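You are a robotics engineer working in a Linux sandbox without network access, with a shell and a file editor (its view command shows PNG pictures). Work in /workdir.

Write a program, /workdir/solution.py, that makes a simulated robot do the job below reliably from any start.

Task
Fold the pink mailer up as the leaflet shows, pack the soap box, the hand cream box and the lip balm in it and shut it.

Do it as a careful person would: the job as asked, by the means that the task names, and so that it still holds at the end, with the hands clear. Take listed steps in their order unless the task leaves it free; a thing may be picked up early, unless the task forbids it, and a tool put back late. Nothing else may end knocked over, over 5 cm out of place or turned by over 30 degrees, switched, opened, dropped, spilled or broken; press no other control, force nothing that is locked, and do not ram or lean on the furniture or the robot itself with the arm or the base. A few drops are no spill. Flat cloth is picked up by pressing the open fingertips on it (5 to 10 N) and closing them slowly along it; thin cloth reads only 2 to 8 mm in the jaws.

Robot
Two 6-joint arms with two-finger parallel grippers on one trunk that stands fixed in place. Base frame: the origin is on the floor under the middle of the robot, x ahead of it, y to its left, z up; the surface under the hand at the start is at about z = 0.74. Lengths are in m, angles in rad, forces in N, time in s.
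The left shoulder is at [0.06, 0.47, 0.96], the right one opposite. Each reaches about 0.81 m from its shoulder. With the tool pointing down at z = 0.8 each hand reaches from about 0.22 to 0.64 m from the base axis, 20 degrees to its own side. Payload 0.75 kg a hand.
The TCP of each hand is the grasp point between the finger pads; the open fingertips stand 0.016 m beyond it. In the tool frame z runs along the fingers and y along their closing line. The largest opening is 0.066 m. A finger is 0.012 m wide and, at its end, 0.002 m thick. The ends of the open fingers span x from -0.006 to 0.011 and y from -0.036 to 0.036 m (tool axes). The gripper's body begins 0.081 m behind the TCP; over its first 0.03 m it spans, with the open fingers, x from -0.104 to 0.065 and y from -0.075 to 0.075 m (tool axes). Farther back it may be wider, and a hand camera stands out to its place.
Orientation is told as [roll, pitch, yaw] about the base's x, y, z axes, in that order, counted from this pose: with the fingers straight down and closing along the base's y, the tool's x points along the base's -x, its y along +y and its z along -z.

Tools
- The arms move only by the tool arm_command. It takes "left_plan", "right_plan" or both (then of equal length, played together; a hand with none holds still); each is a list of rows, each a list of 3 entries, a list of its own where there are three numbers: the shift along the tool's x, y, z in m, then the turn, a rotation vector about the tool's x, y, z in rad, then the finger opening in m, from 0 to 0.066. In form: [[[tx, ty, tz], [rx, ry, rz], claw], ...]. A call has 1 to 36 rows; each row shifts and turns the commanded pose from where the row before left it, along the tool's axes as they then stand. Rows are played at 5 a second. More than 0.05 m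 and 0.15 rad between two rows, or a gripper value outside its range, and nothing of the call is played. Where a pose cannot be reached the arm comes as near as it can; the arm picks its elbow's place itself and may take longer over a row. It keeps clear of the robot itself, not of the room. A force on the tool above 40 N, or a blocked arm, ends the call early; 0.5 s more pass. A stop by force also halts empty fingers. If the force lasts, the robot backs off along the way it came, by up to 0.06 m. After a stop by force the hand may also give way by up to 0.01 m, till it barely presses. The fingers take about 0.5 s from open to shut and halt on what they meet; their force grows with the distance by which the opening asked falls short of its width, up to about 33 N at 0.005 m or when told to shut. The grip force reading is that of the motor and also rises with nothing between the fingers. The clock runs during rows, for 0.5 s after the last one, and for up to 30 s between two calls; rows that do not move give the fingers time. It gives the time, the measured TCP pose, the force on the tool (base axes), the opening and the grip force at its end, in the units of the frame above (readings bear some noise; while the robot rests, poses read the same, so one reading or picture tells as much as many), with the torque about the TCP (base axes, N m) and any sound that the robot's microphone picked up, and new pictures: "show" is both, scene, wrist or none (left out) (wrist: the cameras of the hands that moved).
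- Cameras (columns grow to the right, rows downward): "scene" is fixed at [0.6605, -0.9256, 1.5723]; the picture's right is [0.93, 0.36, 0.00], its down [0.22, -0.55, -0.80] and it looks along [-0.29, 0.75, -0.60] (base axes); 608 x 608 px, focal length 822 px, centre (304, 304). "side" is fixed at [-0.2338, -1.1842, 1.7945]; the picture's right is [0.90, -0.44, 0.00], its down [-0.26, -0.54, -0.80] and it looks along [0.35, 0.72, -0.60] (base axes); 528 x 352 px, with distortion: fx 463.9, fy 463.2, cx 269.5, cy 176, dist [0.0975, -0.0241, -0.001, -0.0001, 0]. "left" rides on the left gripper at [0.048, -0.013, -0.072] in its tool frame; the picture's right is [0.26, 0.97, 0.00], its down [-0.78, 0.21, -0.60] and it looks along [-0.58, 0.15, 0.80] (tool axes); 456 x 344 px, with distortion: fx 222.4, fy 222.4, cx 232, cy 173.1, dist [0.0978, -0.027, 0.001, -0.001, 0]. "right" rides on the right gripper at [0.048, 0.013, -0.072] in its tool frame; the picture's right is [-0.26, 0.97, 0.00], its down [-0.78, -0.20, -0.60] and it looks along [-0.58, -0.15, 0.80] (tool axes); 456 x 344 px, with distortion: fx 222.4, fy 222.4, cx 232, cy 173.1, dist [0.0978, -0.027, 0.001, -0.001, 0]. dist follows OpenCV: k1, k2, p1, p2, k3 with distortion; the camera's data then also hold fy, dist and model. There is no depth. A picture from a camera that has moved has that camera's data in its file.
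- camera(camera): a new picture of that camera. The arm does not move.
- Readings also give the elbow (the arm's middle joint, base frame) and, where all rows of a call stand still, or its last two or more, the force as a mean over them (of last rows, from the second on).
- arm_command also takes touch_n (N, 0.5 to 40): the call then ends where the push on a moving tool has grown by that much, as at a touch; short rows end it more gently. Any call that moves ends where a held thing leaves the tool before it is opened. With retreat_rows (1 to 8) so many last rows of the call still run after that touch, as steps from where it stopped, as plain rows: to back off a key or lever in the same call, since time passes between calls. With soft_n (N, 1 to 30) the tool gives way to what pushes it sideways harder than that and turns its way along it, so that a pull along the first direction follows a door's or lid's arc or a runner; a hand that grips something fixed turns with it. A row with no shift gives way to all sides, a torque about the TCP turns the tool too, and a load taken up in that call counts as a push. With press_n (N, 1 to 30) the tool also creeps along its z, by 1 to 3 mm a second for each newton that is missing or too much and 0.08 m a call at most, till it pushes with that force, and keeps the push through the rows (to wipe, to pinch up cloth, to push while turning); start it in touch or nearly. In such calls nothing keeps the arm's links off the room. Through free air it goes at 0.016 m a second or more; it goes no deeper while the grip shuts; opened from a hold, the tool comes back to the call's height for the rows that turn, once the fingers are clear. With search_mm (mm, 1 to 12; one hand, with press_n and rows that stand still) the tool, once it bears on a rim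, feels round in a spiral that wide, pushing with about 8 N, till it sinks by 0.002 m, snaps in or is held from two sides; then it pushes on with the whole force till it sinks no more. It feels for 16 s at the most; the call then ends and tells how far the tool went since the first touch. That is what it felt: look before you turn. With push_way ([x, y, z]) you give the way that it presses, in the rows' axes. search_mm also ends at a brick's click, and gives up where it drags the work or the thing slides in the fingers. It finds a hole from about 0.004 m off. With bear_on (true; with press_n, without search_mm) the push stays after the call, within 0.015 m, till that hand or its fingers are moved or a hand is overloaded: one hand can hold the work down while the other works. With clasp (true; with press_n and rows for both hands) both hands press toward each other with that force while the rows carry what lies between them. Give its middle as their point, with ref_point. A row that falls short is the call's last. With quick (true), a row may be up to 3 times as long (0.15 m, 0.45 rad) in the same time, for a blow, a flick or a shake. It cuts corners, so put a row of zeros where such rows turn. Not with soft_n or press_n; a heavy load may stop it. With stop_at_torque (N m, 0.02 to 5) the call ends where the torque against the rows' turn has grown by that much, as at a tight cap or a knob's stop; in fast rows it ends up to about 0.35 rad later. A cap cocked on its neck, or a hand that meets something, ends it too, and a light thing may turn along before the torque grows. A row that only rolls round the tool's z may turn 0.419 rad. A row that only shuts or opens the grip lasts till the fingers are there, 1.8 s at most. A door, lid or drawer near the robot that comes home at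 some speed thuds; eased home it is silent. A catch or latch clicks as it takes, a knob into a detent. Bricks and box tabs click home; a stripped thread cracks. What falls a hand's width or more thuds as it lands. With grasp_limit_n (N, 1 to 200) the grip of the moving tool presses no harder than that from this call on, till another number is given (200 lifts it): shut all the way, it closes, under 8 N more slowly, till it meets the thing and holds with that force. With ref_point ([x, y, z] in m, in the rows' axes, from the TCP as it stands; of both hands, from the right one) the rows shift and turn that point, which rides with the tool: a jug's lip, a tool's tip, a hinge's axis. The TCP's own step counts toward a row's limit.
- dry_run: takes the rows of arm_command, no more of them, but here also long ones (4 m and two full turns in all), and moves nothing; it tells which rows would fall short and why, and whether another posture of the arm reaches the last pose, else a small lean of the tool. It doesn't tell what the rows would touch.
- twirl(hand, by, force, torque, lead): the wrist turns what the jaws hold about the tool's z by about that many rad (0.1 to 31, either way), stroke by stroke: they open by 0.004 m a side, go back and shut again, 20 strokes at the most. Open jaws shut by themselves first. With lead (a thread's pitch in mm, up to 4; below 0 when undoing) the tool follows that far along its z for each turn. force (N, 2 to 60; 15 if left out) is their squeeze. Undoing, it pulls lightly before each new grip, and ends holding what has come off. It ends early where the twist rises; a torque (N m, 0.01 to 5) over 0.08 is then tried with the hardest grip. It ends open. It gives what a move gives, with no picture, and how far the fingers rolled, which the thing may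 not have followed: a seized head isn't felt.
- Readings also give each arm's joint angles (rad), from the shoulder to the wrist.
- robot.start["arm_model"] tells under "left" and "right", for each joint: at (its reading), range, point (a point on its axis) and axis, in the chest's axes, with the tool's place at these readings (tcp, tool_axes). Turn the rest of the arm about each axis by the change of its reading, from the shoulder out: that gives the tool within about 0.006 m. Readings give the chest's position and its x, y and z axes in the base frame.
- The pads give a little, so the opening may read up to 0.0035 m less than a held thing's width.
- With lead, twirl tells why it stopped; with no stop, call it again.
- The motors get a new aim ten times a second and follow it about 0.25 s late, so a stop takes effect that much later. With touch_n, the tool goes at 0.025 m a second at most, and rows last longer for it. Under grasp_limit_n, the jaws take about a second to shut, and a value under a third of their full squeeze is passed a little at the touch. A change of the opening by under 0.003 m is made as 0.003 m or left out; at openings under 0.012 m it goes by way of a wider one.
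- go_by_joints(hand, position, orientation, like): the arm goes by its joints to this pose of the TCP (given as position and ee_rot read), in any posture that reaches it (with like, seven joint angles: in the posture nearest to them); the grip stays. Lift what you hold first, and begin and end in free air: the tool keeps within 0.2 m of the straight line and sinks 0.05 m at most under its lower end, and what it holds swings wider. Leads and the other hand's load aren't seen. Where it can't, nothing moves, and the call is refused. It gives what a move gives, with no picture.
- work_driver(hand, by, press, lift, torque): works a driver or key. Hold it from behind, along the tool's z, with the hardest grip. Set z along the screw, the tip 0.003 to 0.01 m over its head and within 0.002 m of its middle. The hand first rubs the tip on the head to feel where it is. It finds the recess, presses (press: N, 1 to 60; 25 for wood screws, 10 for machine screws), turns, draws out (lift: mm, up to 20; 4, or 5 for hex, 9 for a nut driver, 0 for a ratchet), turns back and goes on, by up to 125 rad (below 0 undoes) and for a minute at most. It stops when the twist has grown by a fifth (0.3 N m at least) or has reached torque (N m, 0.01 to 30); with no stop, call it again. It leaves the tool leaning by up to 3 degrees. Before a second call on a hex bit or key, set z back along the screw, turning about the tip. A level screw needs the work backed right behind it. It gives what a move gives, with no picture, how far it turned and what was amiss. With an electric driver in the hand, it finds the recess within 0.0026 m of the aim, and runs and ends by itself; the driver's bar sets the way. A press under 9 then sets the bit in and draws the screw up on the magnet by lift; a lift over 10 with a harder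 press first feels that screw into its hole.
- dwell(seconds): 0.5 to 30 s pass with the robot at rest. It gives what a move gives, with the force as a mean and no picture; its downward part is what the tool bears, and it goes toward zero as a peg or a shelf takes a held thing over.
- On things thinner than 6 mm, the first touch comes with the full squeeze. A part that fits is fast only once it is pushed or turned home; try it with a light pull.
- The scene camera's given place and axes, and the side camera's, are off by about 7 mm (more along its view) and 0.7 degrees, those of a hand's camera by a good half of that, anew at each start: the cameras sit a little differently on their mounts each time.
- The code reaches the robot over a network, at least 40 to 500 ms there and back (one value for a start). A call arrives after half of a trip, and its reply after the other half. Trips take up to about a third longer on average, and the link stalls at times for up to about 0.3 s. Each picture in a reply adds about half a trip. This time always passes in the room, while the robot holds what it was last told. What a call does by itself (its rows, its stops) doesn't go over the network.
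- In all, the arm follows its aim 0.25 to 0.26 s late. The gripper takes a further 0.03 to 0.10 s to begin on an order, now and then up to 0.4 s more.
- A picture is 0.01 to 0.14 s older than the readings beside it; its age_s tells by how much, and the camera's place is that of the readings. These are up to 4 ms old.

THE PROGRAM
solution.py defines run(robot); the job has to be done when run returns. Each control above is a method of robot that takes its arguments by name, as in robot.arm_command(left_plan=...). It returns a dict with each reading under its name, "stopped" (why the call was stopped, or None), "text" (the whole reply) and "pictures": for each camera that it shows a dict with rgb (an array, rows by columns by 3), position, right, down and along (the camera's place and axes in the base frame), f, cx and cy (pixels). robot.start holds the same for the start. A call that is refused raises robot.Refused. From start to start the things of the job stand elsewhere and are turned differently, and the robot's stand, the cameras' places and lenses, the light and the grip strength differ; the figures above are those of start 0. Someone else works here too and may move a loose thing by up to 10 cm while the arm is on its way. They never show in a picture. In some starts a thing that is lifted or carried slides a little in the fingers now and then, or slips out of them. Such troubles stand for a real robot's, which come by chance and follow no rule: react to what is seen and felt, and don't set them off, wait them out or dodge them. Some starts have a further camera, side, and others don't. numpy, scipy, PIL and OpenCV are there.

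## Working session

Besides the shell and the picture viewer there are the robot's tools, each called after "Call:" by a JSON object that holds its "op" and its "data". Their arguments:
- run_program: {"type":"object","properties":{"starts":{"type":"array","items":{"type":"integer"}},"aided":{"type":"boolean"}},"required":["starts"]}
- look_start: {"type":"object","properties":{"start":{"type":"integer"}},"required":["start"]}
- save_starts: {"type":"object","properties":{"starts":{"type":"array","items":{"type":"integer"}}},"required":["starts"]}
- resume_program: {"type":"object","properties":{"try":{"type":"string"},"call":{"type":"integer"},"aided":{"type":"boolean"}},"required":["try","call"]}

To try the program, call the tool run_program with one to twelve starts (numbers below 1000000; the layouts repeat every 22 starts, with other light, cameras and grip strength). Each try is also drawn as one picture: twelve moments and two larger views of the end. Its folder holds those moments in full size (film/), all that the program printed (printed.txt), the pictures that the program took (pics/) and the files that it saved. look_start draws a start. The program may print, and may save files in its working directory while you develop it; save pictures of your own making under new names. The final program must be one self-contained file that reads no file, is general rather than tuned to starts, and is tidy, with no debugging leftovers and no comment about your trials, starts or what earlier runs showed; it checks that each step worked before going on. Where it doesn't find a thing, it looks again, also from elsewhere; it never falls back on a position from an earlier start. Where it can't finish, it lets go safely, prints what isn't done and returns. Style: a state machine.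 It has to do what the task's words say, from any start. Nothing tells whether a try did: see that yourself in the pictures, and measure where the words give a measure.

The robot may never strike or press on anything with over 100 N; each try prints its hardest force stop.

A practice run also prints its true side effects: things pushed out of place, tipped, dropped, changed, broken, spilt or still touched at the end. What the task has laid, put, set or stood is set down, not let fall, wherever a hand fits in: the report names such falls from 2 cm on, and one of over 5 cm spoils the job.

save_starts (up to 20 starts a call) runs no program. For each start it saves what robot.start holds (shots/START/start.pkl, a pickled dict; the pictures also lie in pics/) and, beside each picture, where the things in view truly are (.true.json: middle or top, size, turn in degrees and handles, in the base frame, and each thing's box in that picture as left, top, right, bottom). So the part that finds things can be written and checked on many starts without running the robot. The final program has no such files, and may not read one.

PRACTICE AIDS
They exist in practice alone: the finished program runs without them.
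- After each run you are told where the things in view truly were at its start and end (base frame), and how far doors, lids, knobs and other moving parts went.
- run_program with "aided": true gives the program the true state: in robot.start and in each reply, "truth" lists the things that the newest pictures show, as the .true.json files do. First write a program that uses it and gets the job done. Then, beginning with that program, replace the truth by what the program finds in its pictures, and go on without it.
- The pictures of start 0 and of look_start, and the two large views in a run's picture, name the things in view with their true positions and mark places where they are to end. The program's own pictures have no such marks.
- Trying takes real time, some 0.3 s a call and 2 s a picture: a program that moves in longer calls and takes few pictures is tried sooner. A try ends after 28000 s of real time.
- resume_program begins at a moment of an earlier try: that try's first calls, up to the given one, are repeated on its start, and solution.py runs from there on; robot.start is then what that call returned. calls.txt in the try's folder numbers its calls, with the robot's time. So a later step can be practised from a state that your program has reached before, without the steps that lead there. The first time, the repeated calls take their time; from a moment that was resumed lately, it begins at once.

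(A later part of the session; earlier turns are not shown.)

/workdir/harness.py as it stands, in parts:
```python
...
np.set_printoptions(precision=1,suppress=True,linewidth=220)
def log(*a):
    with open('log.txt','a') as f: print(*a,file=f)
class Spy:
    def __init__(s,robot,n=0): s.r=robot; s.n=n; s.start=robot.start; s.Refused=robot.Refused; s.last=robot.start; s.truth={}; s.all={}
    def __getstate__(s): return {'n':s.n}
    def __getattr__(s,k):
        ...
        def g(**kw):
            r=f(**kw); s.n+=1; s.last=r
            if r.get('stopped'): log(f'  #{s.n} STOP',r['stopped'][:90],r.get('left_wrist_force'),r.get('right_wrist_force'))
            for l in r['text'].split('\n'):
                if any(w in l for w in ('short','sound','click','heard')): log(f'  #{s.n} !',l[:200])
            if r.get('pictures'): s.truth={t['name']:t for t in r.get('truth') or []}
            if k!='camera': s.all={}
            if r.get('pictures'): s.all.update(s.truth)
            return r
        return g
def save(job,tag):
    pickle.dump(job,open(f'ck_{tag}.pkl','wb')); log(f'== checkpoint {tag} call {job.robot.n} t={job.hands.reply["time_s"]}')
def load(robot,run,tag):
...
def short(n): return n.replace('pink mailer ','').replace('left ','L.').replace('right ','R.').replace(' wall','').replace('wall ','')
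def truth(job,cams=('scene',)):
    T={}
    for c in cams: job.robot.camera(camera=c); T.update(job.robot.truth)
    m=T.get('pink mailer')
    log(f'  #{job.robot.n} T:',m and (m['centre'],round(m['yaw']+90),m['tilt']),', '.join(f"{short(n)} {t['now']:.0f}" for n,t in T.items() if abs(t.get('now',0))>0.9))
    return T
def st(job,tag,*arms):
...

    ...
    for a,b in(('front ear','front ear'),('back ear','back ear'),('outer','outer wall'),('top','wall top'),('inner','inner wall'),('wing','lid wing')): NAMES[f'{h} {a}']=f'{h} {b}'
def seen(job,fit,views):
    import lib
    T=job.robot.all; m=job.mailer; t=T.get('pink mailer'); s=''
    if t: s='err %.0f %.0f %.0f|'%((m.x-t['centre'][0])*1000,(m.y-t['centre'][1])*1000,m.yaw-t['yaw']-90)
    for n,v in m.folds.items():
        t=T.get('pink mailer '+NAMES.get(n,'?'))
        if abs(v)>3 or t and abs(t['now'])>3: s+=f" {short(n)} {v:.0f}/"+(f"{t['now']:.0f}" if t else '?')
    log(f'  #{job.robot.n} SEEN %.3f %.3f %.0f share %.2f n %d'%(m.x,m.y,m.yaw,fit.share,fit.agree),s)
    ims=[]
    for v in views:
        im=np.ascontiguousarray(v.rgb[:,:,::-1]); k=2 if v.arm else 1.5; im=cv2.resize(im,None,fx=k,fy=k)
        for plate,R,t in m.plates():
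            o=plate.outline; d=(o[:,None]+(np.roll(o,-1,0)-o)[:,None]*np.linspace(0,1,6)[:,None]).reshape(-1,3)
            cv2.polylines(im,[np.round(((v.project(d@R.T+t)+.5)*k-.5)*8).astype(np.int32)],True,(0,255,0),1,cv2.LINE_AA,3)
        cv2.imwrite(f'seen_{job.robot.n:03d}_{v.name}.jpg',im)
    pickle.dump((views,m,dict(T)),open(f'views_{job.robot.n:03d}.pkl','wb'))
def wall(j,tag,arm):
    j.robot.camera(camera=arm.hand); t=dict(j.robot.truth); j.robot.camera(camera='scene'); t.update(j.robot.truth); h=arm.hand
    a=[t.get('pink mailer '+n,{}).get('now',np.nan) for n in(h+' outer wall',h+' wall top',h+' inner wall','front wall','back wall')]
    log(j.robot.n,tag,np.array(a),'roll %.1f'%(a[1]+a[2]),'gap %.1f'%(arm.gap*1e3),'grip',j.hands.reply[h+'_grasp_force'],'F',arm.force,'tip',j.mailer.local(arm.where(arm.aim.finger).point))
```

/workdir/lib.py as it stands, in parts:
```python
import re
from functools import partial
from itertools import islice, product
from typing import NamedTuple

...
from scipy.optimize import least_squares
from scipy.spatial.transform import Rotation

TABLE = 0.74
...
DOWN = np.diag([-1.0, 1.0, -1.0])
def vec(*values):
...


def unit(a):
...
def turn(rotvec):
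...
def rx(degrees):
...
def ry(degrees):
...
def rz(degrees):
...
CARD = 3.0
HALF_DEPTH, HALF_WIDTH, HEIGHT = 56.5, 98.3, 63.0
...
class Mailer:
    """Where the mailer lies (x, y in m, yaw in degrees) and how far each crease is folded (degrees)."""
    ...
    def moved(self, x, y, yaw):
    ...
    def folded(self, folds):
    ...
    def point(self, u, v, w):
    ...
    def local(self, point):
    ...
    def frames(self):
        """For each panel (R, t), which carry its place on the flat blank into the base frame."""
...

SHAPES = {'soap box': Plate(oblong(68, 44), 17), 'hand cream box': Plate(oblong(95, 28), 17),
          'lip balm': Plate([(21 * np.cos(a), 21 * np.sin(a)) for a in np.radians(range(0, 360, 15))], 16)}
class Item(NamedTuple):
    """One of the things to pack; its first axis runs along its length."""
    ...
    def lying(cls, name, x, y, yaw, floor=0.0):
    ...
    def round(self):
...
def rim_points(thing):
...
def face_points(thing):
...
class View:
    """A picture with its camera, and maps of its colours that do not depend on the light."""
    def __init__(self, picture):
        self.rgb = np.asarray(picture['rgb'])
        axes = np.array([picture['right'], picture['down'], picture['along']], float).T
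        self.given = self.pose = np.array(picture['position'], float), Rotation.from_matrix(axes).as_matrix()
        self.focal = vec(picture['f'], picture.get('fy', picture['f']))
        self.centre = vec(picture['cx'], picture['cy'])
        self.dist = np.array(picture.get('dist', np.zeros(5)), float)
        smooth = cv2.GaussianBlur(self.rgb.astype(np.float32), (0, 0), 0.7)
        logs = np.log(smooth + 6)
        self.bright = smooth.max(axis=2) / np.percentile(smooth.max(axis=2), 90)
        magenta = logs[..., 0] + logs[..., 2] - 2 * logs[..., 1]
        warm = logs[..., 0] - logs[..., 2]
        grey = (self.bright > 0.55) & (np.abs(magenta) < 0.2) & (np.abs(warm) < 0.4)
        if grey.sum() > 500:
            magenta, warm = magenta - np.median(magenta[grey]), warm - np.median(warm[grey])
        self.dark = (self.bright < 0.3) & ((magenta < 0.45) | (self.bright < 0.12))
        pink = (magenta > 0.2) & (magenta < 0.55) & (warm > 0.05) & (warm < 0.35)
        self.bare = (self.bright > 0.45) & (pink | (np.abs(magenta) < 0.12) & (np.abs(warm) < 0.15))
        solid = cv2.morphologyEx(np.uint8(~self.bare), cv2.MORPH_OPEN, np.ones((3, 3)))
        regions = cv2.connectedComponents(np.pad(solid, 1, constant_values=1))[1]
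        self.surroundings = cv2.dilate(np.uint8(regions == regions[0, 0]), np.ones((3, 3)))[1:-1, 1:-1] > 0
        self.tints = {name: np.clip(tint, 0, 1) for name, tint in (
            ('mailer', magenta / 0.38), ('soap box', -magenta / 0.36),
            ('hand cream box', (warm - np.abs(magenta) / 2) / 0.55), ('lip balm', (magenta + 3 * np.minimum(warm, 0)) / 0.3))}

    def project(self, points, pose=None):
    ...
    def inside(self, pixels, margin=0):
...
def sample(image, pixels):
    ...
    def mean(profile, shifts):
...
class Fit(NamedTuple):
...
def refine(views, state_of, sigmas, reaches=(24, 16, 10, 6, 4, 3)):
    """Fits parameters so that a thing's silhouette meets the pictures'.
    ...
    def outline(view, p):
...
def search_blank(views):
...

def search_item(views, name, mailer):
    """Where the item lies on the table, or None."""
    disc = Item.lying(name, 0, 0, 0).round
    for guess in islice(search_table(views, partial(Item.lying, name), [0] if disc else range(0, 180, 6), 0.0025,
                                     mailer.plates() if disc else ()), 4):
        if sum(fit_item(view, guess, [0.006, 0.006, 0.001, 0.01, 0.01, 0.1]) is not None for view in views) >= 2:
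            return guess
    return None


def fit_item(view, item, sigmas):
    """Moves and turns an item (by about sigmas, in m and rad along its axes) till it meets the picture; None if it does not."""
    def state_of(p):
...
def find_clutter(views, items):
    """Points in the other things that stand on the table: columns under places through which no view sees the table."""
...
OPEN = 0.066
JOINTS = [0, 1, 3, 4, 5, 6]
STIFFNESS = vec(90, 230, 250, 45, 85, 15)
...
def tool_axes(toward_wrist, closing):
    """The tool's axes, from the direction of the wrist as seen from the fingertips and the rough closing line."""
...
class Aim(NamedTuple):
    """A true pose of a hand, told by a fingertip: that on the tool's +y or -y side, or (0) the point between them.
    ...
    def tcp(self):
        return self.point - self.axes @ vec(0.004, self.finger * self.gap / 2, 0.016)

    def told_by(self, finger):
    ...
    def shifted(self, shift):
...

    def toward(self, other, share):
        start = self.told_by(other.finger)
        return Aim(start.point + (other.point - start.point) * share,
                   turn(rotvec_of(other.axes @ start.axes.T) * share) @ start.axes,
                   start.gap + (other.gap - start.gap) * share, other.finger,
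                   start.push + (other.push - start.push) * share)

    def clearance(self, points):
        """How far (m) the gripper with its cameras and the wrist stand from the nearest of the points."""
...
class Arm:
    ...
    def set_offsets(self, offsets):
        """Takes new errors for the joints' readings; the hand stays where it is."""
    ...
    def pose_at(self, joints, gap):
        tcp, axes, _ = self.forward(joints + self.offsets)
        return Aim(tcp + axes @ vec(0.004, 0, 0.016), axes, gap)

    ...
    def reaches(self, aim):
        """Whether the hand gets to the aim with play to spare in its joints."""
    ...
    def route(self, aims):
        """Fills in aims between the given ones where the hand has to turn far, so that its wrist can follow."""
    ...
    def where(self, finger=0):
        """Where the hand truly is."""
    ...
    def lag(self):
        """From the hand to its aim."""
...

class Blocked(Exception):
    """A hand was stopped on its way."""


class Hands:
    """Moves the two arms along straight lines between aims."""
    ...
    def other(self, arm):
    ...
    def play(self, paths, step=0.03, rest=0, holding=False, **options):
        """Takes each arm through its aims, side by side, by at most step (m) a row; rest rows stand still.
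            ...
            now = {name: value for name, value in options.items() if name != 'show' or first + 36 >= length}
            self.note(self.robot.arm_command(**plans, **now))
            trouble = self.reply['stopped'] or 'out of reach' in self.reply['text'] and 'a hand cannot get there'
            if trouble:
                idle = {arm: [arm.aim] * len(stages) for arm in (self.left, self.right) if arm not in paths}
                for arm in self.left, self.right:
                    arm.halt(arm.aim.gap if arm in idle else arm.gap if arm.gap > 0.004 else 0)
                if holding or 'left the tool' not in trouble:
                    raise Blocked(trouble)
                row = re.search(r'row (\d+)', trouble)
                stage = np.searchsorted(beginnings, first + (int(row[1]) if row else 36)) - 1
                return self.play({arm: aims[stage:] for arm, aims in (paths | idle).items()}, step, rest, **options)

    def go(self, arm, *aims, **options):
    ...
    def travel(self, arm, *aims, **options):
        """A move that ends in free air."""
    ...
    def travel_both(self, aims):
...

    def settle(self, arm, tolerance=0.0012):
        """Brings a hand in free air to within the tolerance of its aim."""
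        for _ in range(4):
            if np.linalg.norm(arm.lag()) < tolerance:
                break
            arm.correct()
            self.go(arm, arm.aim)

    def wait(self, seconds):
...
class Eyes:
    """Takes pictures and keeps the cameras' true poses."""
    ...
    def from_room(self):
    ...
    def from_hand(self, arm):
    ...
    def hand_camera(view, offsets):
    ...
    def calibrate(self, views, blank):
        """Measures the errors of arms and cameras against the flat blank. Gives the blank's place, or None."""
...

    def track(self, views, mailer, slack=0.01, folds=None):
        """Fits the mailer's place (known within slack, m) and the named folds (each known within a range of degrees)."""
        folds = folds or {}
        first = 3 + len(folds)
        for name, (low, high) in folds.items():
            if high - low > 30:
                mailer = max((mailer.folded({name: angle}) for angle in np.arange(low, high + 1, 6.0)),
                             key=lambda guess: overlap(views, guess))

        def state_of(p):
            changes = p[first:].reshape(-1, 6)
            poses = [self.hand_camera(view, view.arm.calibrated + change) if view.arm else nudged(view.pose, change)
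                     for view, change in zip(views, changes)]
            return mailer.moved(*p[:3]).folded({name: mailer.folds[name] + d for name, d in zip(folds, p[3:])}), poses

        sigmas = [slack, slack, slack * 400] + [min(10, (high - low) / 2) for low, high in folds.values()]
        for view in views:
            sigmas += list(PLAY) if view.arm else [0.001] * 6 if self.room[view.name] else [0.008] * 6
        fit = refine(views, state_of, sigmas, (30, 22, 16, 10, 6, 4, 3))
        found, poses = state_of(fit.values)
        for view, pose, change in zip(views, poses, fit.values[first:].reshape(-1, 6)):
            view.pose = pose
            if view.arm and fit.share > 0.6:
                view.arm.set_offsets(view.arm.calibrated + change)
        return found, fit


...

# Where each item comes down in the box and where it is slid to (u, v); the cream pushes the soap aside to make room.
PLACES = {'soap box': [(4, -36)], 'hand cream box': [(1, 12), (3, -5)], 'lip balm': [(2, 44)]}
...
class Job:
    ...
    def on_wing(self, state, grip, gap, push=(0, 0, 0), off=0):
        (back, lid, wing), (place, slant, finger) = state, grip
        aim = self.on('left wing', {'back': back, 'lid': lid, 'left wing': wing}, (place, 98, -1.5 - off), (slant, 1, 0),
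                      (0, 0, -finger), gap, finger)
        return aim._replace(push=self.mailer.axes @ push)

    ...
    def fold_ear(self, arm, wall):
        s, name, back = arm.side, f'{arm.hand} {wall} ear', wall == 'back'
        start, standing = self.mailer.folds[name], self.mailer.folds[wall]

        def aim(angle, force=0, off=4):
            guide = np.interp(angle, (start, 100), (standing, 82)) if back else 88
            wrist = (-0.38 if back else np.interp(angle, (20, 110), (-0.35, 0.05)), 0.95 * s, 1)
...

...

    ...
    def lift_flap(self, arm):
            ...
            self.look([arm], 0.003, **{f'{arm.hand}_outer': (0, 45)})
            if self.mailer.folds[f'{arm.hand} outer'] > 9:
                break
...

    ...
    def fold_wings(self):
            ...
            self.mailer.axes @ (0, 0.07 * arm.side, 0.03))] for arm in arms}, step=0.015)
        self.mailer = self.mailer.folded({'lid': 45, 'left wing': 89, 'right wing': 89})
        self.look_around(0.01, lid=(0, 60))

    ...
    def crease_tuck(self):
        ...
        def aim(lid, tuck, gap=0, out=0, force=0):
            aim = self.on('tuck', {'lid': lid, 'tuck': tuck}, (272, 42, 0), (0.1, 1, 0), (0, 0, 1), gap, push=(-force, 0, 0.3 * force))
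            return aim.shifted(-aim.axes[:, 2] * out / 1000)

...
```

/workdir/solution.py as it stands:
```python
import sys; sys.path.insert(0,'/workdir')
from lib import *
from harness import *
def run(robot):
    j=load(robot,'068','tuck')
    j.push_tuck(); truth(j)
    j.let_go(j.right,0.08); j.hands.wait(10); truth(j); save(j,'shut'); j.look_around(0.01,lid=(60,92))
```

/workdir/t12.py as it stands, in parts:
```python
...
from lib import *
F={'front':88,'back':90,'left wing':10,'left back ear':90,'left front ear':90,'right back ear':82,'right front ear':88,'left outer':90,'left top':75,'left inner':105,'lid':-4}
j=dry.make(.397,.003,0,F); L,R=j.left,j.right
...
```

View /workdir/v/easel.png

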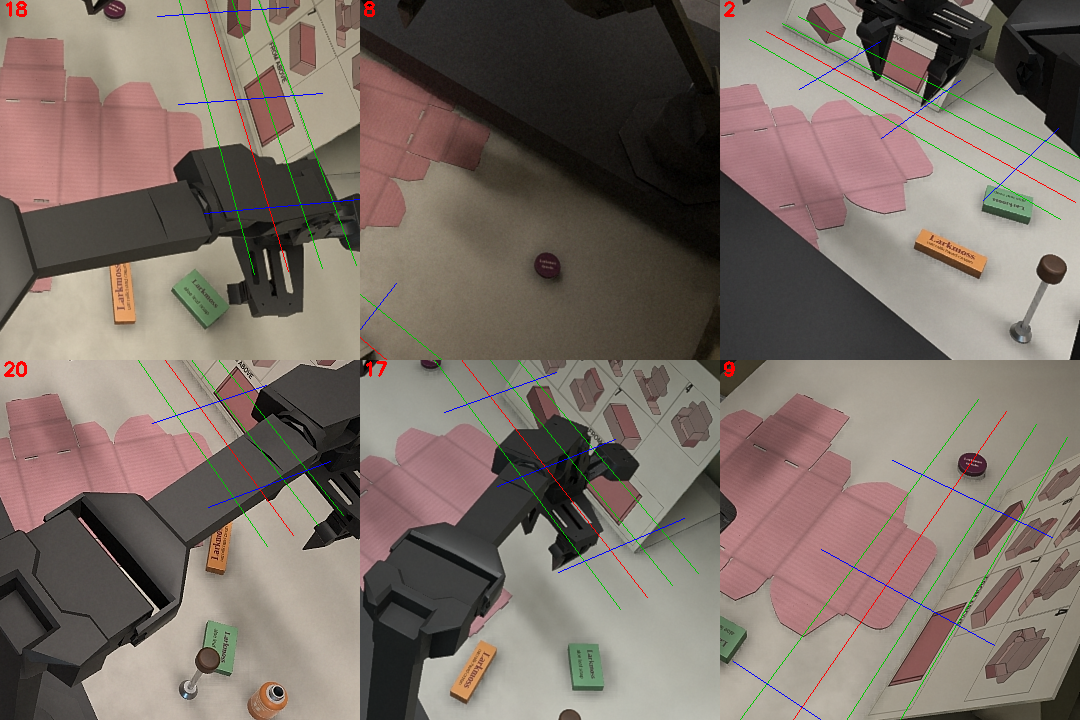

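```bash
cd /workdir && cat > t16.py <<'E'
import pickle,glob,lib
from lib import *
np.set_printoptions(precision=2,suppress=True)
def stats(v,pts):
    px=v.project(pts); px=px[v.inside(px)]
    if len(px)<5: return None
    sm=cv2.GaussianBlur(v.rgb.astype(np.float32),(0,0),.7); lg=np.log(sm+6); mg=lg[...,0]+lg[...,2]-2*lg[...,1]; wm=lg[...,0]-lg[...,2]
    grey=(v.bright>.55)&(abs(mg)<.2)&(abs(wm)<.4); mg=mg-np.median(mg[grey]); wm=wm-np.median(wm[grey])
    return ' '.join(f'{n} {np.percentile(sample(a,px),[15,50,85])}' for n,a in(('mag',mg),('warm',wm),('br',v.bright)))
for k in (2,7,8,10,20):
    j,W=pickle.load(open(f'v/job{k}.pkl','rb')); it=j.items['lip balm']
    g=np.array([(a,b,.008) for a in np.linspace(-.011,.011,7) for b in np.linspace(-.011,.011,7)])
    for v in W[1:2]: print(k,'balm',stats(v,it.centre+g)); 
    print(k,'pink',stats(W[0],face_points(j.mailer)))
V,m,T=pickle.load(open('runs/068_start9/views_532.pkl','rb'))
cv2.imwrite('v/a.png',np.hstack([v.rgb[:,:,::-1] for v in V if v.arm]))
for v in V:
    if v.arm: print(v.name,'balm',stats(v,np.array(T['lip balm']['centre'])+g),'\n floor',stats(v,m.point(-35,-60 if v.name=='left' else 70,0)+g*[.5,.5,0]))
E
python t16.py
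```

```text
2 balm mag [0.52 0.95 1.13] warm [0.13 0.2  0.21] br [0.41 0.43 0.66]
2 pink mag [-0.02  0.11  0.39] warm [-0.05  0.1   0.2 ] br [0.09 0.17 0.99]
7 balm mag [0.02 0.08 0.5 ] warm [0.01 0.05 0.1 ] br [0.23 0.25 0.35]
7 pink mag [-0.1   0.09  0.39] warm [-0.04  0.14  0.19] br [0.09 0.17 1.04]
8 balm mag [0.38 0.53 0.67] warm [0.19 0.29 0.33] br [0.27 0.3  0.37]
8 pink mag [-0.1   0.07  0.39] warm [-0.08  0.18  0.23] br [0.1  0.18 1.  ]
10 balm mag [-0.01  0.06  0.23] warm [0.04 0.08 0.14] br [0.14 0.15 0.31]
10 pink mag [-0.04  0.06  0.35] warm [-0.1   0.07  0.18] br [0.09 0.1  0.91]
20 balm mag [-0.04 -0.01  0.03] warm [-0.02  0.04  0.06] br [0.05 0.1  0.15]
20 pink mag [-0.03  0.04  0.37] warm [-0.08  0.08  0.18] br [0.09 0.12 0.97]
left balm mag [0.43 0.65 0.88] warm [0.12 0.14 0.17] br [0.44 0.48 0.6 ] 
 floor mag [-0.39 -0.01  0.36] warm [-0.06  0.09  0.2 ] br [0.43 0.46 0.55]
right balm mag [0.56 0.89 1.15] warm [0.16 0.21 0.23] br [0.41 0.46 0.58] 
 floor mag [0.41 0.42 0.44] warm [0.21 0.22 0.24] br [0.45 0.47 0.49]
```

View /workdir/v/a.png

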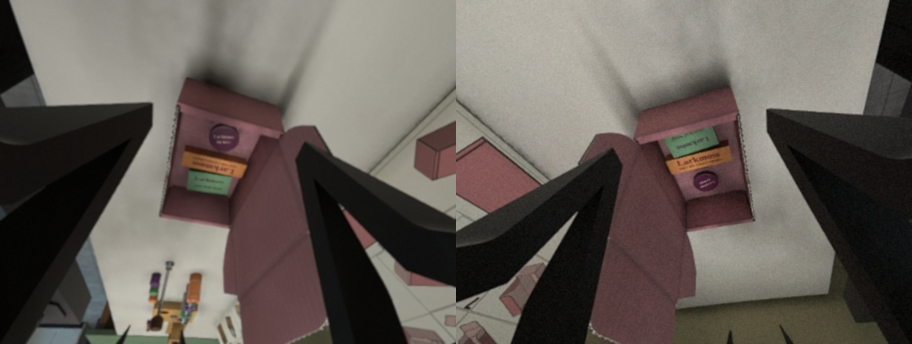

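```bash
cd /workdir && for r in 033 046 059 065 066; do tail -n +4 runs/${r}_*/solution.py | cut -c1-220; done; grep SEEN runs/046*/log.txt runs/033*/log.txt runs/059*/log.txt runs/065*/log.txt | cut -d: -f2 | cut -c1-260
```

```text
def run(robot):
    j=load(robot,'023','wing'); j.raise_back(); save(j,'raised'); j.fold_back(); save(j,'back'); j.prop_front(); save(j,'prop'); j.fold_front(); save(j,'front')
def run(robot):
    j=load(robot,'033','front')
    j.fold_ears(j.left); save(j,'ears1')
    j.fold_ears(j.right); save(j,'ears2')
    j.lift_flap(j.left); save(j,'flap1')
def run(robot):
    j=load(robot,'046','ears2'); L,R=j.left,j.right; H=j.hands; H.clicks=0
    j.lift_flap(R); j.lift_flap(L); save(j,'flaps')
    log('clicks',j.roll_wall(L)); save(j,'wall1')
    log('clicks',j.roll_wall(R)); save(j,'box')
def run(robot):
    j=load(robot,'059','flaps'); j.items={}; j.clutter=np.zeros((0,3))
    for arm in j.left,j.right:
        first=j.roll_wall(arm); j.bend_wall(arm); save(j,'low'+arm.hand)
        if not j.lock_wall(arm): return
        j.leave_wall(arm,first); save(j,'wall'+arm.hand)
def run(robot):
    j=load(robot,'065','wallright')
    W=j.scan()
    for n in SHAPES: j.items[n]=search_item(W,n,j.mailer); log(n,j.items[n].centre*1000)
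    j.clutter=find_clutter(W,j.items.values()); save(j,'scan')
    for n in SHAPES:
        j.pack(n); T=truth(j,('scene','right')); log([(k,j.mailer.local(np.array(T[k]['centre'])),T[k]['yaw']) for k in SHAPES if k in T]); save(j,n.split()[0])
  #160 SEEN 0.393 0.004 -1 share 0.80 n 911 err -4 -1 0| front 92/88 back 76/75 lid -4/? L.front ear 0/-13 L.wing 10/10 R.front ear 0/-13
  #202 SEEN 0.394 0.003 -1 share 0.83 n 1320 err -4 -3 -0| front 91/? back 70/? lid -4/? L.front ear 97/88 L.back ear 92/81 L.wing 10/10 R.front ear 0/-13
  #213 SEEN 0.395 0.004 -1 share 0.85 n 724 err -4 -1 -0| front 91/89 back 70/69 lid -4/? L.front ear 97/88 L.back ear 92/81 L.wing 10/? R.front ear 0/-13
  #251 SEEN 0.397 0.001 -1 share 0.87 n 1503 err -4 -3 -0| front 92/? back 69/? lid -4/? L.front ear 97/88 L.back ear 92/81 L.wing 10/10 R.front ear 107/88 R.back ear 87/80
  #264 SEEN 0.399 0.002 -2 share 0.90 n 1049 err -5 -2 -0| front 92/89 back 69/69 lid -4/? L.front ear 97/88 L.back ear 92/81 L.wing 10/10 R.front ear 107/88 R.back ear 87/80
  #275 SEEN 0.399 0.000 -2 share 0.90 n 1018 err -5 -2 -0| front 92/89 back 69/69 lid -4/? L.front ear 97/88 L.back ear 92/? L.outer 15/16 L.wing 10/10 R.front ear 107/88 R.back ear 87/80
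  #74 SEEN 0.386 0.005 -1 share 0.85 n 1572 err -4 -2 0| back 39/? L.wing 8/10
  #148 SEEN 0.390 0.002 -1 share 0.75 n 1276 err -4 -2 -1| front 92/? back 76/? lid -4/? L.front ear 0/-13 L.wing 10/10 R.front ear 0/-13
  #260 SEEN 0.397 0.002 -1 share 0.87 n 838 err -4 -2 -0| front 92/88 back 69/69 lid -4/-4 L.front ear 97/88 L.back ear 92/81 L.wing 10/10 R.front ear 107/88 R.back ear 87/?
  #275 SEEN 0.397 0.003 -1 share 0.81 n 737 err -4 -1 -0| front 92/88 back 69/69 lid -4/? L.front ear 97/88 L.back ear 92/81 L.wing 10/? R.front ear 107/88 R.back ear 87/80 R.top 0/4
  #288 SEEN 0.397 0.004 -2 share 0.80 n 635 err -4 -1 0| front 92/88 back 69/69 lid -4/? L.front ear 97/88 L.back ear 92/81 L.wing 10/? R.front ear 107/88 R.back ear 87/? R.outer 17/14 R.top 0/6
  #301 SEEN 0.397 0.002 -2 share 0.91 n 1004 err -4 -2 0| front 92/88 back 69/69 lid -4/-4 L.front ear 97/88 L.back ear 92/? L.wing 10/10 R.front ear 107/88 R.back ear 87/80 R.outer 17/14 R.top 0/6
  #315 SEEN 0.397 -0.001 -2 share 0.90 n 930 err -4 -3 0| front 92/88 back 69/69 lid -4/? L.front ear 97/? L.back ear 92/81 L.outer 16/16 L.wing 10/10 R.front ear 107/88 R.back ear 87/80 R.outer 17/14 R.top 0/6
  #329 SEEN 0.397 -0.001 -2 share 0.89 n 989 err -4 -3 0| front 92/88 back 69/69 lid -4/-4 L.front ear 97/88 L.back ear 92/? L.outer 16/? L.wing 10/? R.front ear 107/88 R.back ear 87/80 R.outer 17/14 R.top 0/6
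  #379 SEEN 0.413 0.004 -3 share 0.77 n 1071 err -3 -3 -0| front 88/? back 91/? lid -5/-4 L.front ear 90/90 L.back ear 90/90 L.outer 90/90 L.top 90/89 L.inner 90/90 L.wing 10/9 R.front ear 107/88 R.back ear 87/81 R.outer 17/? R.top 0/6
  #387 SEEN 0.413 0.005 -3 share 0.83 n 669 err -3 -2 -0| front 88/88 back 91/91 lid -5/-4 L.front ear 90/90 L.back ear 90/90 L.outer 90/90 L.top 90/89 L.inner 90/90 L.wing 10/9 R.front ear 107/88 R.back ear 87/81 R.outer 17/?
  #445 SEEN 0.420 0.008 1 share 0.72 n 888 err -1 -3 -0| front 88/? back 91/? lid -7/-4 L.front ear 90/90 L.back ear 90/90 L.outer 90/90 L.top 90/91 L.inner 90/88 L.wing 10/9 R.front ear 90/90 R.back ear 90/? R.outer 90/90 R.top 90/81 R.inner 90/98
  #326 SEEN 0.398 0.000 -2 share 0.90 n 1007 err -4 -4 0| front 92/88 back 69/69 lid -4/-4 L.front ear 97/? L.back ear 92/? L.outer 16/? L.wing 10/? R.front ear 107/88 R.back ear 87/80 R.outer 17/14 R.top 0/6
  #372 SEEN 0.403 -0.001 -5 share 0.79 n 1028 err -3 -2 -0| front 88/? back 91/? lid -5/-5 L.front ear 90/90 L.back ear 90/? L.outer 90/90 L.top 90/87 L.inner 90/92 L.wing 10/9 R.front ear 107/88 R.back ear 87/83 R.outer 17/14 R.top 0/6
  #385 SEEN 0.404 -0.000 -5 share 0.80 n 659 err -2 -1 0| front 88/88 back 91/91 lid -5/-5 L.front ear 90/90 L.back ear 90/90 L.outer 90/90 L.top 90/87 L.inner 90/92 L.wing 10/9 R.front ear 107/? R.back ear 87/? R.outer 18/?
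  #431 SEEN 0.409 0.001 -3 share 0.71 n 832 err -1 -2 0| front 88/? back 91/? lid -6/? L.front ear 90/90 L.back ear 90/? L.outer 90/90 L.top 90/88 L.inner 90/91 L.wing 10/9 R.front ear 90/90 R.back ear 90/90 R.outer 90/90 R.top 90/89 R.inner 90/90
```

```bash
cd /workdir && cp -r src src_069 && cp lib.py lib_069.py && rm src/f_job.py && cat > src/f_bench.py <<'E'
# ---------------------------------------------------------------- moves that all steps share

WORK_X, WORK_Y = 0.395, 0.02
PLATFORM = np.array([(0.18, y, z) for y in np.arange(-0.6, 0.6, 0.02) for z in (0.79, 0.81, 0.83)])


class Bench:
    """What the robot knows of the table, and its basic moves. Places, directions and forces are told in the mailer's frame."""

    def __init__(self, robot):
        self.robot = robot
        self.hands = Hands(robot)
        self.eyes = Eyes(robot, self.hands)
        self.arms = self.left, self.right = self.hands.left, self.hands.right
        self.mailer = None
        self.far = None     # how far ahead the blank reached: the leaflet's stand may begin just beyond
        self.items, self.clutter = {}, np.zeros((0, 3))
        self.attempt = 0    # how often the present step has been tried before

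    def note_folds(self, folds):
        self.mailer = self.mailer.folded(folds)

    def at(self, place, wrist, closing, gap=OPEN, finger=0, push=(0, 0, 0)):
        return Aim(self.mailer.point(*place), self.mailer.axes @ tool_axes(wrist, closing), gap, finger, self.mailer.axes @ push)

    def on(self, panel, folds, place, wrist, closing, gap, finger=0, push=(0, 0, 0)):
        """An aim that rides on a panel; its place and directions are told on the flat blank, from the card's middle plane."""
        R, t = self.mailer.folded(folds).frames()[panel]
        return Aim(R @ place / 1000 + t, R @ tool_axes(wrist, closing), gap, finger, self.mailer.axes @ push)

    def against(self, panel, folds, place, wrist, closing, gap, finger=0, force=0, off=0):
        """An aim with a fingertip on a panel's outer face (place on the flat blank), which pushes square to it."""
        R, t = self.mailer.folded(folds).frames()[panel]
        return Aim(R @ vec(*place, -CARD / 2 - off) / 1000 + t, self.mailer.axes @ tool_axes(wrist, closing), gap, finger, R[:, 2] * force)

    def beside(self, aim, u, v, w):
        return aim.shifted(self.mailer.axes @ vec(u, v, w) / 1000)

    @staticmethod
    def parked(arm):
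        return Aim(vec(0.32, 0.3 * arm.side, 0.98), DOWN, OPEN)

    def obstacles(self, but=None):
        things = [self.mailer] + [item for name, item in self.items.items() if name != but]
        points = np.vstack([self.clutter, PLATFORM, face_points(self.mailer)] + [rim_points(thing)[::3] for thing in things])
        return points[points[:, 2] > TABLE + 0.008]

    def move_clear(self, arm, goal, rises, but=None, **options):
        """Takes the lowest of the clear ways up, across and down to the goal."""
        start, obstacles, ways = arm.aim.relaxed(), self.obstacles(but), []
        turning_place = vec(0.33, 0.27 * arm.side, 0)
        for rise, detour in product(rises, (False, True)):
            height = max(start.point[2], goal.point[2], TABLE + rise)
            stops = [start] + [start._replace(point=turning_place), goal._replace(point=turning_place)] * detour + [goal]
            aims = arm.route([aim._replace(point=vec(*aim.point[:2], height)) for aim in stops] + [goal])
            room = min(a.toward(b, share).clearance(obstacles) for a, b in zip(aims[:-2], aims[1:]) for share in (0.25, 0.5, 0.75, 1))
            ways.append((room, aims))
            if room > 0.02:
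                break
        self.hands.travel(arm, *max(ways, key=lambda way: way[0])[1], **options)

    def bear(self, arm, force):
        """Aims at where the fingertip has got to, so that it presses down with just that force."""
        self.hands.go(arm, arm.aim._replace(point=arm.where(arm.aim.finger).point, push=vec(0, 0, -force)))

    def insist(self, arm, ways):
        """Leads the aim on, along those of the mailer's axes that are marked, until the hand has got to where it was sent."""
        goal = arm.aim.tcp
        for _ in range(4):
            miss = self.mailer.axes @ ((goal - arm.where().tcp) @ self.mailer.axes * ways)
            if np.linalg.norm(miss) < 0.003 or np.linalg.norm(arm.force) > 22:
                break
            self.hands.go(arm, arm.aim.shifted(miss * min(0.8, 0.008 / np.linalg.norm(miss))), step=0.004)

    def land(self, arm, aim, force):
        """Lowers a fingertip onto the surface at the aim and presses on it."""
        self.hands.travel(arm, self.beside(aim, 0, 0, 8), step=0.02)
        self.hands.settle(arm)
        for depth in range(1, 14, 2):
            self.hands.go(arm, self.beside(aim, 0, 0, -depth), step=0.004)
            if arm.lag()[2] < -0.0032:
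                break
        else:
            raise Mishap('a fingertip found nothing to press on')
        log('   land', depth, arm.lag() * 1000, arm.force)
        self.bear(arm, force)

    def hold(self, arm, u, v, wrist, closing, force):
        """Holds the card down on the table with the tips of the shut fingers."""
        aim = self.at((u, v, CARD), wrist, closing, 0)
        self.hands.travel(arm, self.beside(arm.aim, 0, 0, 40), self.beside(aim, 0, 0, 50))
        self.land(arm, aim, force)

    def let_go(self, arm, height):
        self.hands.go(arm, arm.aim.relaxed(), self.beside(arm.aim.relaxed(), 0, 0, height), step=0.015)

    def pinch(self, aims):
        """Shuts the fingers on the card."""
        self.hands.play({arm: [aim._replace(gap=0)] for arm, aim in aims.items()}, rest=3, grasp_limit_n=200)
        st(self, 'pinched', *aims)
        if any(not 0.0008 < arm.gap < 0.008 for arm in aims):
            raise Mishap('the fingers missed the card')

    def withdraw(self, arm, gap, distance):
        """Lets go, and backs out along the fingers."""
        free = arm.where()._replace(gap=arm.aim.gap)
        self.hands.go(arm, free, free._replace(gap=gap), rest=2)
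        self.hands.go(arm, arm.aim.drawn_back(distance))

    def viewpoint(self, arm, target, toward_camera, distance):
        """The aim at which a hand's camera looks at the target (base frame), with the fingers hanging below it."""
        along = -unit(toward_camera)
        down = unit(vec(0, 0, -1) + along * along[2])
        position, axes = self.eyes.in_tool[arm]
        tool = np.column_stack([np.cross(-down, along), -down, along]) @ axes.T
        return Aim(target - along * distance + tool @ (FINGERTIP - position), tool, OPEN)

    def look(self, arms, slack, folds=None):
        """Measures the mailer's place, known within slack (m), and the named folds, each known within a range. Gives the views."""
        views = self.eyes.from_room() + [self.eyes.from_hand(arm) for arm in arms]
        mailer, fit = self.eyes.track(views, self.mailer, slack, folds)
        if fit.share < 0.62 and len(arms) == 2:
            others = [self.eyes.track(views, guess, 0.015, folds) for guess in search_mailer(views, self.mailer)]
            mailer, fit = max([(mailer, fit)] + others, key=lambda found: found[1].agree)
        seen(self, mailer, fit, views)
        if fit.share < 0.45:
            raise Mishap('the mailer is not seen where it was')
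        self.eyes.adopt(views, fit)
        self.mailer = mailer
        return views

    def look_from(self, arm, slack, folds=None):
        self.hands.travel(arm, self.viewpoint(arm, self.mailer.point(20, 60 * arm.side, 30), self.mailer.axes @ (-0.3, arm.side, 1.1), 0.28))
        self.look([arm], slack, folds)

    def look_around(self, folds=None, slack=0.01):
        ahead = (-0.3, -0.5, -0.15)[self.attempt % 3]
        for arm in self.arms:
            self.hands.travel(arm, self.viewpoint(arm, self.mailer.point(20, 0, 30), (ahead, arm.side, 1.1), 0.33))
        return self.look(self.arms, slack, folds)

    def survey(self):
        """Finds the flat blank, and measures the errors of the arms and cameras against it."""
        for arm in self.arms:
            self.hands.travel(arm, self.parked(arm))
        views = self.eyes.from_room()
        if self.attempt == 0:
            blank = search_blank(views + [View(picture) for picture in self.robot.start['pictures'].values()])
        else:
            for arm in self.arms:
                self.hands.travel(arm, self.viewpoint(arm, vec(0.3 + 0.03 * self.attempt, 0, TABLE), (0, 0.6 * arm.side, 1), 0.4))
            blank = search_blank(views + [self.eyes.from_hand(arm) for arm in self.arms])
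            self.hands.travel_both({arm: self.parked(arm) for arm in self.arms})
        if blank is None:
            raise Mishap('the mailer is not in sight')
        self.far = min(self.far or 1, rim_points(blank)[:, 0].max())
        for arm in self.arms:
            s = arm.side
            for (x, y, z), wrist, closing in (((30, 150, 170), (0.4, 0.1, 1), (0, 1, 0)), ((-20, 90, 130), (0.1, 0.6, 1), (0, 1, 0)),
                                              ((0, 90, 150), (-0.3, 0.1, 1), (s, 0, 0)), ((60, 170, 170), (0.1, 0.2, 1), (s, 0, 0))):
                self.hands.travel(arm, Aim(blank.origin + vec(x, s * y, z) / 1000, tool_axes(vec(1, s, 1) * wrist, closing), OPEN))
                views.append(self.eyes.from_hand(arm))
            self.hands.travel(arm, self.parked(arm))
        if shifted_between(views[0], self.eyes.from_room()[0], blank):
            raise Mishap('the mailer was moved while it was measured')
        self.mailer = self.eyes.calibrate(views, blank)
E
cat > src/g_fold.py <<'E'
# ---------------------------------------------------------------- folding

class Folding(Bench):
    """The steps of the leaflet. A crease springs back by about a third, so each is folded too far and held for a while."""

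    def flat_place(self):
        return min(0.345, self.far - 0.272)

    def slide_to(self, x):
        """Drags the mailer until it lies straight at x, with a fingertip of each hand pressed on it."""
        for _ in range(4):
            start = self.mailer
            way = vec(x - start.x, WORK_Y - start.y, -start.yaw)
            if np.abs(way / (0.014, 0.018, 6)).max() < 1:
                return
            u, v = (np.clip(1000 * (0.42 - start.x), 60, 170), 75) if start.folds['back'] < 10 else (0, 140)
            paths = {}
            for arm in self.arms:
                self.hold(arm, u, v * arm.side, (-0.2, 0.4 * arm.side, 1) @ start.axes, (0, 1, 0) @ start.axes, 7)
                points = [start.moved(*way * share).point(*start.local(arm.aim.point)) for share in np.linspace(0, 1, 7)]
                paths[arm] = [arm.aim._replace(point=b, push=arm.aim.push + 3 * unit(b - a)) for a, b in zip(points, points[1:])]
            self.hands.play(paths, step=0.008)
            st(self, 'slid', *self.arms)
            self.mailer = start.moved(*way)
            for arm in self.arms:
                self.bear(arm, 3)
            for arm in self.arms:
                self.let_go(arm, 50)
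            self.look_around(slack=0.02)
        raise Mishap('the mailer does not slide to its place')

    def lift_edge(self, arm, u, v, width, angle):
        """Lifts a flap that lies flat by the friction of a fingertip on its edge, so that its crease keeps it off the table."""
        inward, up, force = vec(0, -arm.side, 0), vec(0, 0, 1), 11

        def aim(place, push=(0, 0, 0)):
            return self.at(place, up - 0.33 * inward, (0, 1, 0), OPEN, arm.side, push)

        start = aim(vec(u, v, 0.5) - 8 * inward)
        self.hands.travel(arm, self.beside(start, 0, 0, 50))
        self.land(arm, start, 6)
        edge = vec(u, v, self.mailer.local(arm.aim.point)[2])
        self.hands.go(arm, *[aim(edge + depth * inward, push * inward - 6 * up) for depth, push in ((0, 2), (2, force / 2 + 1), (2, force + 1))],
                      step=0.003, rest=1)
        st(self, 'at edge', arm)
        hinge = self.mailer.local(arm.where(arm.side).point) + width * inward
        self.hands.go(arm, *[aim(hinge + width * (up * np.sin(a) - inward * np.cos(a)) + 5 * up, force * inward * np.cos(a / 1.3))
                             for a in np.radians(np.linspace(0, angle, 8))], step=0.005)
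        here = arm.where(arm.side)
        self.hands.go(arm, self.beside(here, 0, 12 * arm.side, 10), self.beside(here, 0, 42 * arm.side, 10), step=0.015)

    # The back wall has no edge to take it by: it is worked through the lid's left wing.

    def lift_wing(self):
        self.hold(self.right, 150, -50, (-0.35, -0.45, 1), (1, -0.8, 0), 24)
        self.look_from(self.left, 0.006)
        self.lift_edge(self.left, 184, 140.5, 53, 50)
        self.let_go(self.right, 40)
        self.let_go(self.left, 40)

    def on_wing(self, grip, back, lid, wing, pull=0, down=0, gap=0, off=0):
        """The left hand with a finger under the wing; grip is the place along it, the fingers' slant and that finger."""
        place, slant, finger = grip
        return self.on('left wing', {'back': back, 'lid': lid, 'left wing': wing}, (place, 98, -CARD / 2 - off), (slant, 1, 0),
                       (0, 0, -finger), gap, finger, (-pull, 0, -down))

    def pinch_wing(self, grip, angle):
        arm, folds, (place, slant, _) = self.left, self.mailer.folds, grip
        aim = partial(self.on_wing, grip, folds['back'], folds['lid'], angle)
        under, rise = aim(gap=OPEN, off=2), -9 if folds['back'] > 20 else 3
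        outside = under._replace(point=self.on('lid', {}, (place + 25 * slant, 152, rise), (0, 1, 0), (0, 0, 1), 0).point)
        self.hands.travel(arm, self.beside(outside, 0, 20, 50), outside)
        self.hands.settle(arm)
        self.hands.go(arm, under, step=0.01)
        self.hands.go(arm, *[aim(gap=gap, off=4) for gap in (0.05, 0.035, 0.02, 0.014)])
        self.hands.settle(arm)
        self.pinch({arm: aim()})

    def bend_wing(self, grip, *steps):
        self.hands.go(self.left, *[self.on_wing(grip, *step) for step in steps], step=0.01)
        self.note_folds(dict(zip(('back', 'lid', 'left wing'), steps[-1])))
        st(self, f'{steps[-1]}', self.left)
        if self.left.gap < 0.0008:
            raise Mishap('the wing slipped out of the fingers')

    def drop_wing(self):
        self.hands.go(self.left, self.left.aim.told_by(0)._replace(gap=0.03), rest=2)
        self.hands.go(self.left, self.left.aim.drawn_back(0.075))

    def raise_back(self):
        """Gives the back wall its first bend, and draws the mailer, which is shorter now, away from the robot."""
        grip, carried = (172, 0.2, 1), (45, 0, 10)
        self.hold(self.right, np.clip(1000 * (0.29 - self.mailer.x), -10, 25), -135, (-0.1, -0.45, 1), (0, 1, 0), 24)
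        self.look_from(self.left, 0.006)
        self.pinch_wing(grip, 58)
        self.bend_wing(grip, (15, 0, 50), (30, 3, 42), (45, 6, 30, 0, 1), (60, 8, 22, 0, 3), (75, 8, 10, 0, 4), (88, 8, 0, 0, 5))
        self.hands.wait(3)
        self.bend_wing(grip, (75, 5, 5, 0, 3), (60, 2, 10), carried)
        self.let_go(self.right, 80)
        self.mailer = Mailer(min(WORK_X, self.far - 0.18), WORK_Y, 0, self.mailer.folds)
        self.hands.go(self.left, self.beside(self.on_wing(grip, *carried), 0, 0, 4), step=0.012)
        self.drop_wing()

    def fold_back(self):
        grip, holder = (145, 0.7, -1), self.right
        self.slide_to(min(WORK_X, self.far - 0.18))
        self.hold(holder, -35, 10, (-0.8, -0.15, 1), (-0.87, 0.5, 0), 24)
        self.look_from(self.left, 0.006)
        self.pinch_wing(grip, 25)
        self.bend_wing(grip, (60, -5, 20, 1, 0), (75, -12, 15, 2, 2), (90, -18, 10, 3, 4), (105, -22, 5, 3, 6), (118, -24, 0, 2, 9))
        held = holder.aim.relaxed()
        way_out = self.beside(held, -15, -10, 25), self.beside(held, -50, -30, 50 + 700 * max(0, WORK_X - self.mailer.x))
        self.hands.go(holder, held, *way_out)
        self.bend_wing(grip, (130, -24, 0, 1, 9), (145, -24, 0, 1, 9))
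        self.hands.wait(15)
        self.bend_wing(grip, (130, -24, 0, 1, 9), (116, -24, 0, 2, 9))
        self.hands.go(holder, way_out[0])
        self.land(holder, held, 24)
        self.bend_wing(grip, (105, -22, 0, 2, 5), (92, -14, 5, 1, 1), (81, -4, 10))
        self.drop_wing()
        self.hands.go(holder, held, *way_out)

    def prop_front(self):
        """Rocks the mailer back by its wing, and lets the front wall come down on a finger."""
        lifter, arm = self.arms
        self.pinch_wing((145, 0.7, -1), self.mailer.folds['left wing'])
        self.look_from(arm, 0.006)
        level, pivot = self.beside(lifter.aim, 0, 0, 1), self.mailer.point(HALF_DEPTH, 0, 0)

        def rocked(angle):
            rock = turn(self.mailer.axes[:, 1] * np.radians(angle))
            return level._replace(point=pivot + rock @ (level.point - pivot), axes=rock @ level.axes)

        prop = self.at((-110, 80, 1), (-0.42, -0.15, 1), (-1, 0, 0), OPEN, 1)
        self.hands.travel(arm, self.beside(prop, -18, -80, 90), self.beside(prop, -18, 0, 76))
        self.hands.go(lifter, rocked(20), step=0.005)
        truth(self)
        self.hands.travel(arm, self.beside(prop, -18, 0, 6))
        self.hands.settle(arm)
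        self.hands.go(arm, self.beside(prop, 0, 0, 3), prop._replace(push=vec(0, 0, -5)), step=0.004)
        self.bear(arm, 6)
        self.hands.go(lifter, rocked(9), step=0.004)
        self.drop_wing()
        truth(self)

    def fold_front(self):
        holder, arm = self.arms

        def aim(angle, force):
            lean, at_edge = np.interp(angle, (30, 60, 100, 142), (0.42, 0.33, 0.33, 0.55)), angle < 72
            return self.against('front', {'front': angle}, (-119 if at_edge else -106, 80), (-lean, -0.15, 1), (-1, 0, 0),
                                np.interp(angle, (20, 70), (OPEN, 0.032)), 1, force).drawn_back(-0.014 * at_edge)

        def sweep(*steps):
            aims = [aim(*step) for step in steps]
            self.hands.play({arm: aims, holder: [holder.aim._replace(push=vec(*-0.6 * pushing.push[:2], -22)) for pushing in aims]}, step=0.008)
            st(self, f'front {steps[-1]}', arm)

        self.slide_to(WORK_X)
        self.prop_front()
        self.hold(holder, -5, 150, (-0.06, 0.54, 1), (0, 1, 0), 22)
        sweep((14, 5), (30, 6), (45, 6))
        sweep((60, 6), (75, 6), (90, 7), (108, 8))
        sweep((120, 8), (132, 9), (142, 10))
        truth(self)
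        self.hands.wait(15)
        sweep((130, 7), (115, 4), (100, 2), (85, 0), (74, 0))
        self.let_go(arm, 60)
        self.let_go(holder, 60)

    def hold_front(self, arm):
        """Takes the front wall between the whole length of the fingers, with their tips pressed on the base."""
        def aim(gap, height):
            return self.on('front', {'front': 88.5}, (-HALF_DEPTH - height, 35 * arm.side, 0), (-1, 0.15 * arm.side, 0), (0, 0, arm.side), gap)

        self.hands.travel(arm, self.beside(arm.aim, 0, 0, 40), aim(0.04, 100))
        self.hands.travel(arm, aim(0.04, 50), aim(0.022, 25))
        self.land(arm, aim(0.014, 1.5), 2)
        self.pinch({arm: arm.aim})
        self.bear(arm, 20)

    def fold_ear(self, arm, wall):
        s, name, back = arm.side, f'{arm.hand} {wall} ear', wall == 'back'
        start, standing = self.mailer.folds[name], self.mailer.folds[wall]

        def aim(angle, force=0, off=4):
            guide = np.interp(angle, (start, 100), (standing, 82)) if back else 88
            wrist = (-0.38 if back else np.interp(angle, (20, 110), (-0.35, 0.05)), 0.95 * s, 1)
            return self.against(name, {name: angle, wall: guide}, (76 if back else -72, (129 if back else 133) * s), wrist,
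                                (-0.77 * s, -0.64, 0), 0, 0, force, off)

        behind = aim(start, off=18 if back else 12)
        way_in = [(-60, 15, 80), (-40, 28, 15), (0, 28, 10)] if back else [(20, 0, 80), (-10, 0, 60)]
        self.hands.travel(arm, *[self.beside(behind, u, v * s, w) for u, v, w in way_in], behind)
        self.hands.settle(arm)
        for angles in np.linspace(start, 70, 7), np.linspace(82, 140, 6):
            self.hands.go(arm, *[aim(angle, np.interp(angle, (start, start + 20, 140), (0, 2.5, 4))) for angle in angles], step=0.007)
        st(self, name, arm)
        truth(self, (arm.hand,))
        self.hands.wait(12)
        self.hands.go(arm, aim(120, 2), aim(100, 1), aim(80), aim(62), step=0.007)
        self.hands.go(arm, self.beside(arm.aim, -10, 20 * s, 50))

    def fold_ears(self, arm):
        holder = self.hands.other(arm)
        self.slide_to(WORK_X)
        self.hold_front(holder)
        self.look_from(arm, 0.006, {'back': (60, 85)})
        for wall in 'back', 'front':
            if self.mailer.folds[f'{arm.hand} {wall} ear'] < 62:
                self.fold_ear(arm, wall)
        self.hands.travel(arm, self.beside(arm.aim, 0, 0, 80))
        self.withdraw(holder, 0.025, 0.1)

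    def hold_base(self, arm):
        self.hold(arm, 3, 50 * arm.side, (-0.25, 0.07 * arm.side, 1), (0, -1, 0), 22)

    def leave_base(self, arm):
        free = arm.aim.relaxed()
        self.hands.go(arm, free, *[self.beside(free, u, v * arm.side, w) for u, v, w in ((-6, 10, 30), (-12, 26, 62), (-18, 60, 90))], step=0.015)

    def lift_flap(self, arm):
        holder = self.hands.other(arm)
        self.hold_base(holder)
        self.look_from(arm, 0.006)
        self.lift_edge(arm, 0, 228.5 * arm.side, 130, 45)
        self.let_go(arm, 40)
        self.leave_base(holder)

    def on_flap(self, arm, outer, roll, force):
        """The inner fingertip against the side flap, as that is raised and then bent over by the angle roll."""
        s, hand, stage = arm.side, arm.hand, outer + roll
        folds = {f'{hand} outer': outer, f'{hand} top': 0.82 * roll, f'{hand} inner': 0.18 * roll}
        wrist = (np.interp(stage, (20, 100, 145), (0.12, -0.1, -0.55)), s * np.interp(stage, (20, 70, 110, 165), (0.5, 0.42, 0.3, 0.03)), 1)
        twist = np.radians(np.interp(stage, (30, 90), (35, 0)))
        aim = self.against(f'{hand} inner', folds, (8, s * (229 if roll < 15 else 196)), wrist, (s * np.sin(twist), -np.cos(twist), 0),
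                           0.048 if roll > 50 else 0, s, force, np.interp(roll, (0, 90), (2, 0)))
        if roll >= 15:
            return aim
        depth = np.interp(outer, (30, 80), (0.014, 0.038))
        bulk = (0.38 * depth - 0.001) * np.cos(twist) + (0.47 * depth + 0.005) * np.sin(twist)
        return aim.shifted(aim.axes @ vec(bulk * np.sin(twist), -s * bulk * np.cos(twist), depth))

    def astride(self, arm, outside, height, gap, inward, down):
        """The fingers to both sides of a side wall, told by the outer fingertip."""
        s = arm.side
        u, lean = np.interp(height, (28, 56), (41, 12)), np.interp(height, (28, 56), (0.81, 0.55))
        return self.at((u, s * outside, height), (-lean, 0, 1), (0, -1, 0), gap, -s, (0, -s * inward, -down))

    def right_back_wall(self, arm):
        """Takes a back ear and pushes it down on the base, which stands the back wall upright and holds the mailer."""
        s, name, start = arm.side, f'{arm.hand} back ear', self.mailer.folds['back']

        def aim(angle, gap, push=(0, 0, 0)):
            return self.on(name, {'back': angle, name: 86}, (93, 130 * s, 0), (1, 0.72 * s, 0), (0, 0, -s), gap, 0, push)

        self.hands.travel(arm, aim(start, 0.036).drawn_back(0.06))
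        self.hands.settle(arm)
        self.hands.go(arm, aim(start, 0.036), step=0.012)
        self.pinch({arm: arm.aim})
        self.hands.go(arm, aim(min(start + 4, 90), 0, (-2, 0, -6)), aim(90, 0, (-2, 0, -10)), step=0.003)
        self.note_folds({'back': 90})

    def hold_wall(self, arm, u, wrist, force):
        """Presses on the top of a side wall that is locked."""
        aim = self.at((u, (92.5 + 4 * wrist[1]) * arm.side, 66), vec(1, arm.side, 1) * wrist, (0, 1, 0), 0)
        self.hands.travel(arm, self.beside(aim, 0, 35 * wrist[1] * arm.side, 25 + 30 * wrist[1]))
        self.land(arm, aim, force)

    def lock_wall(self, arm):
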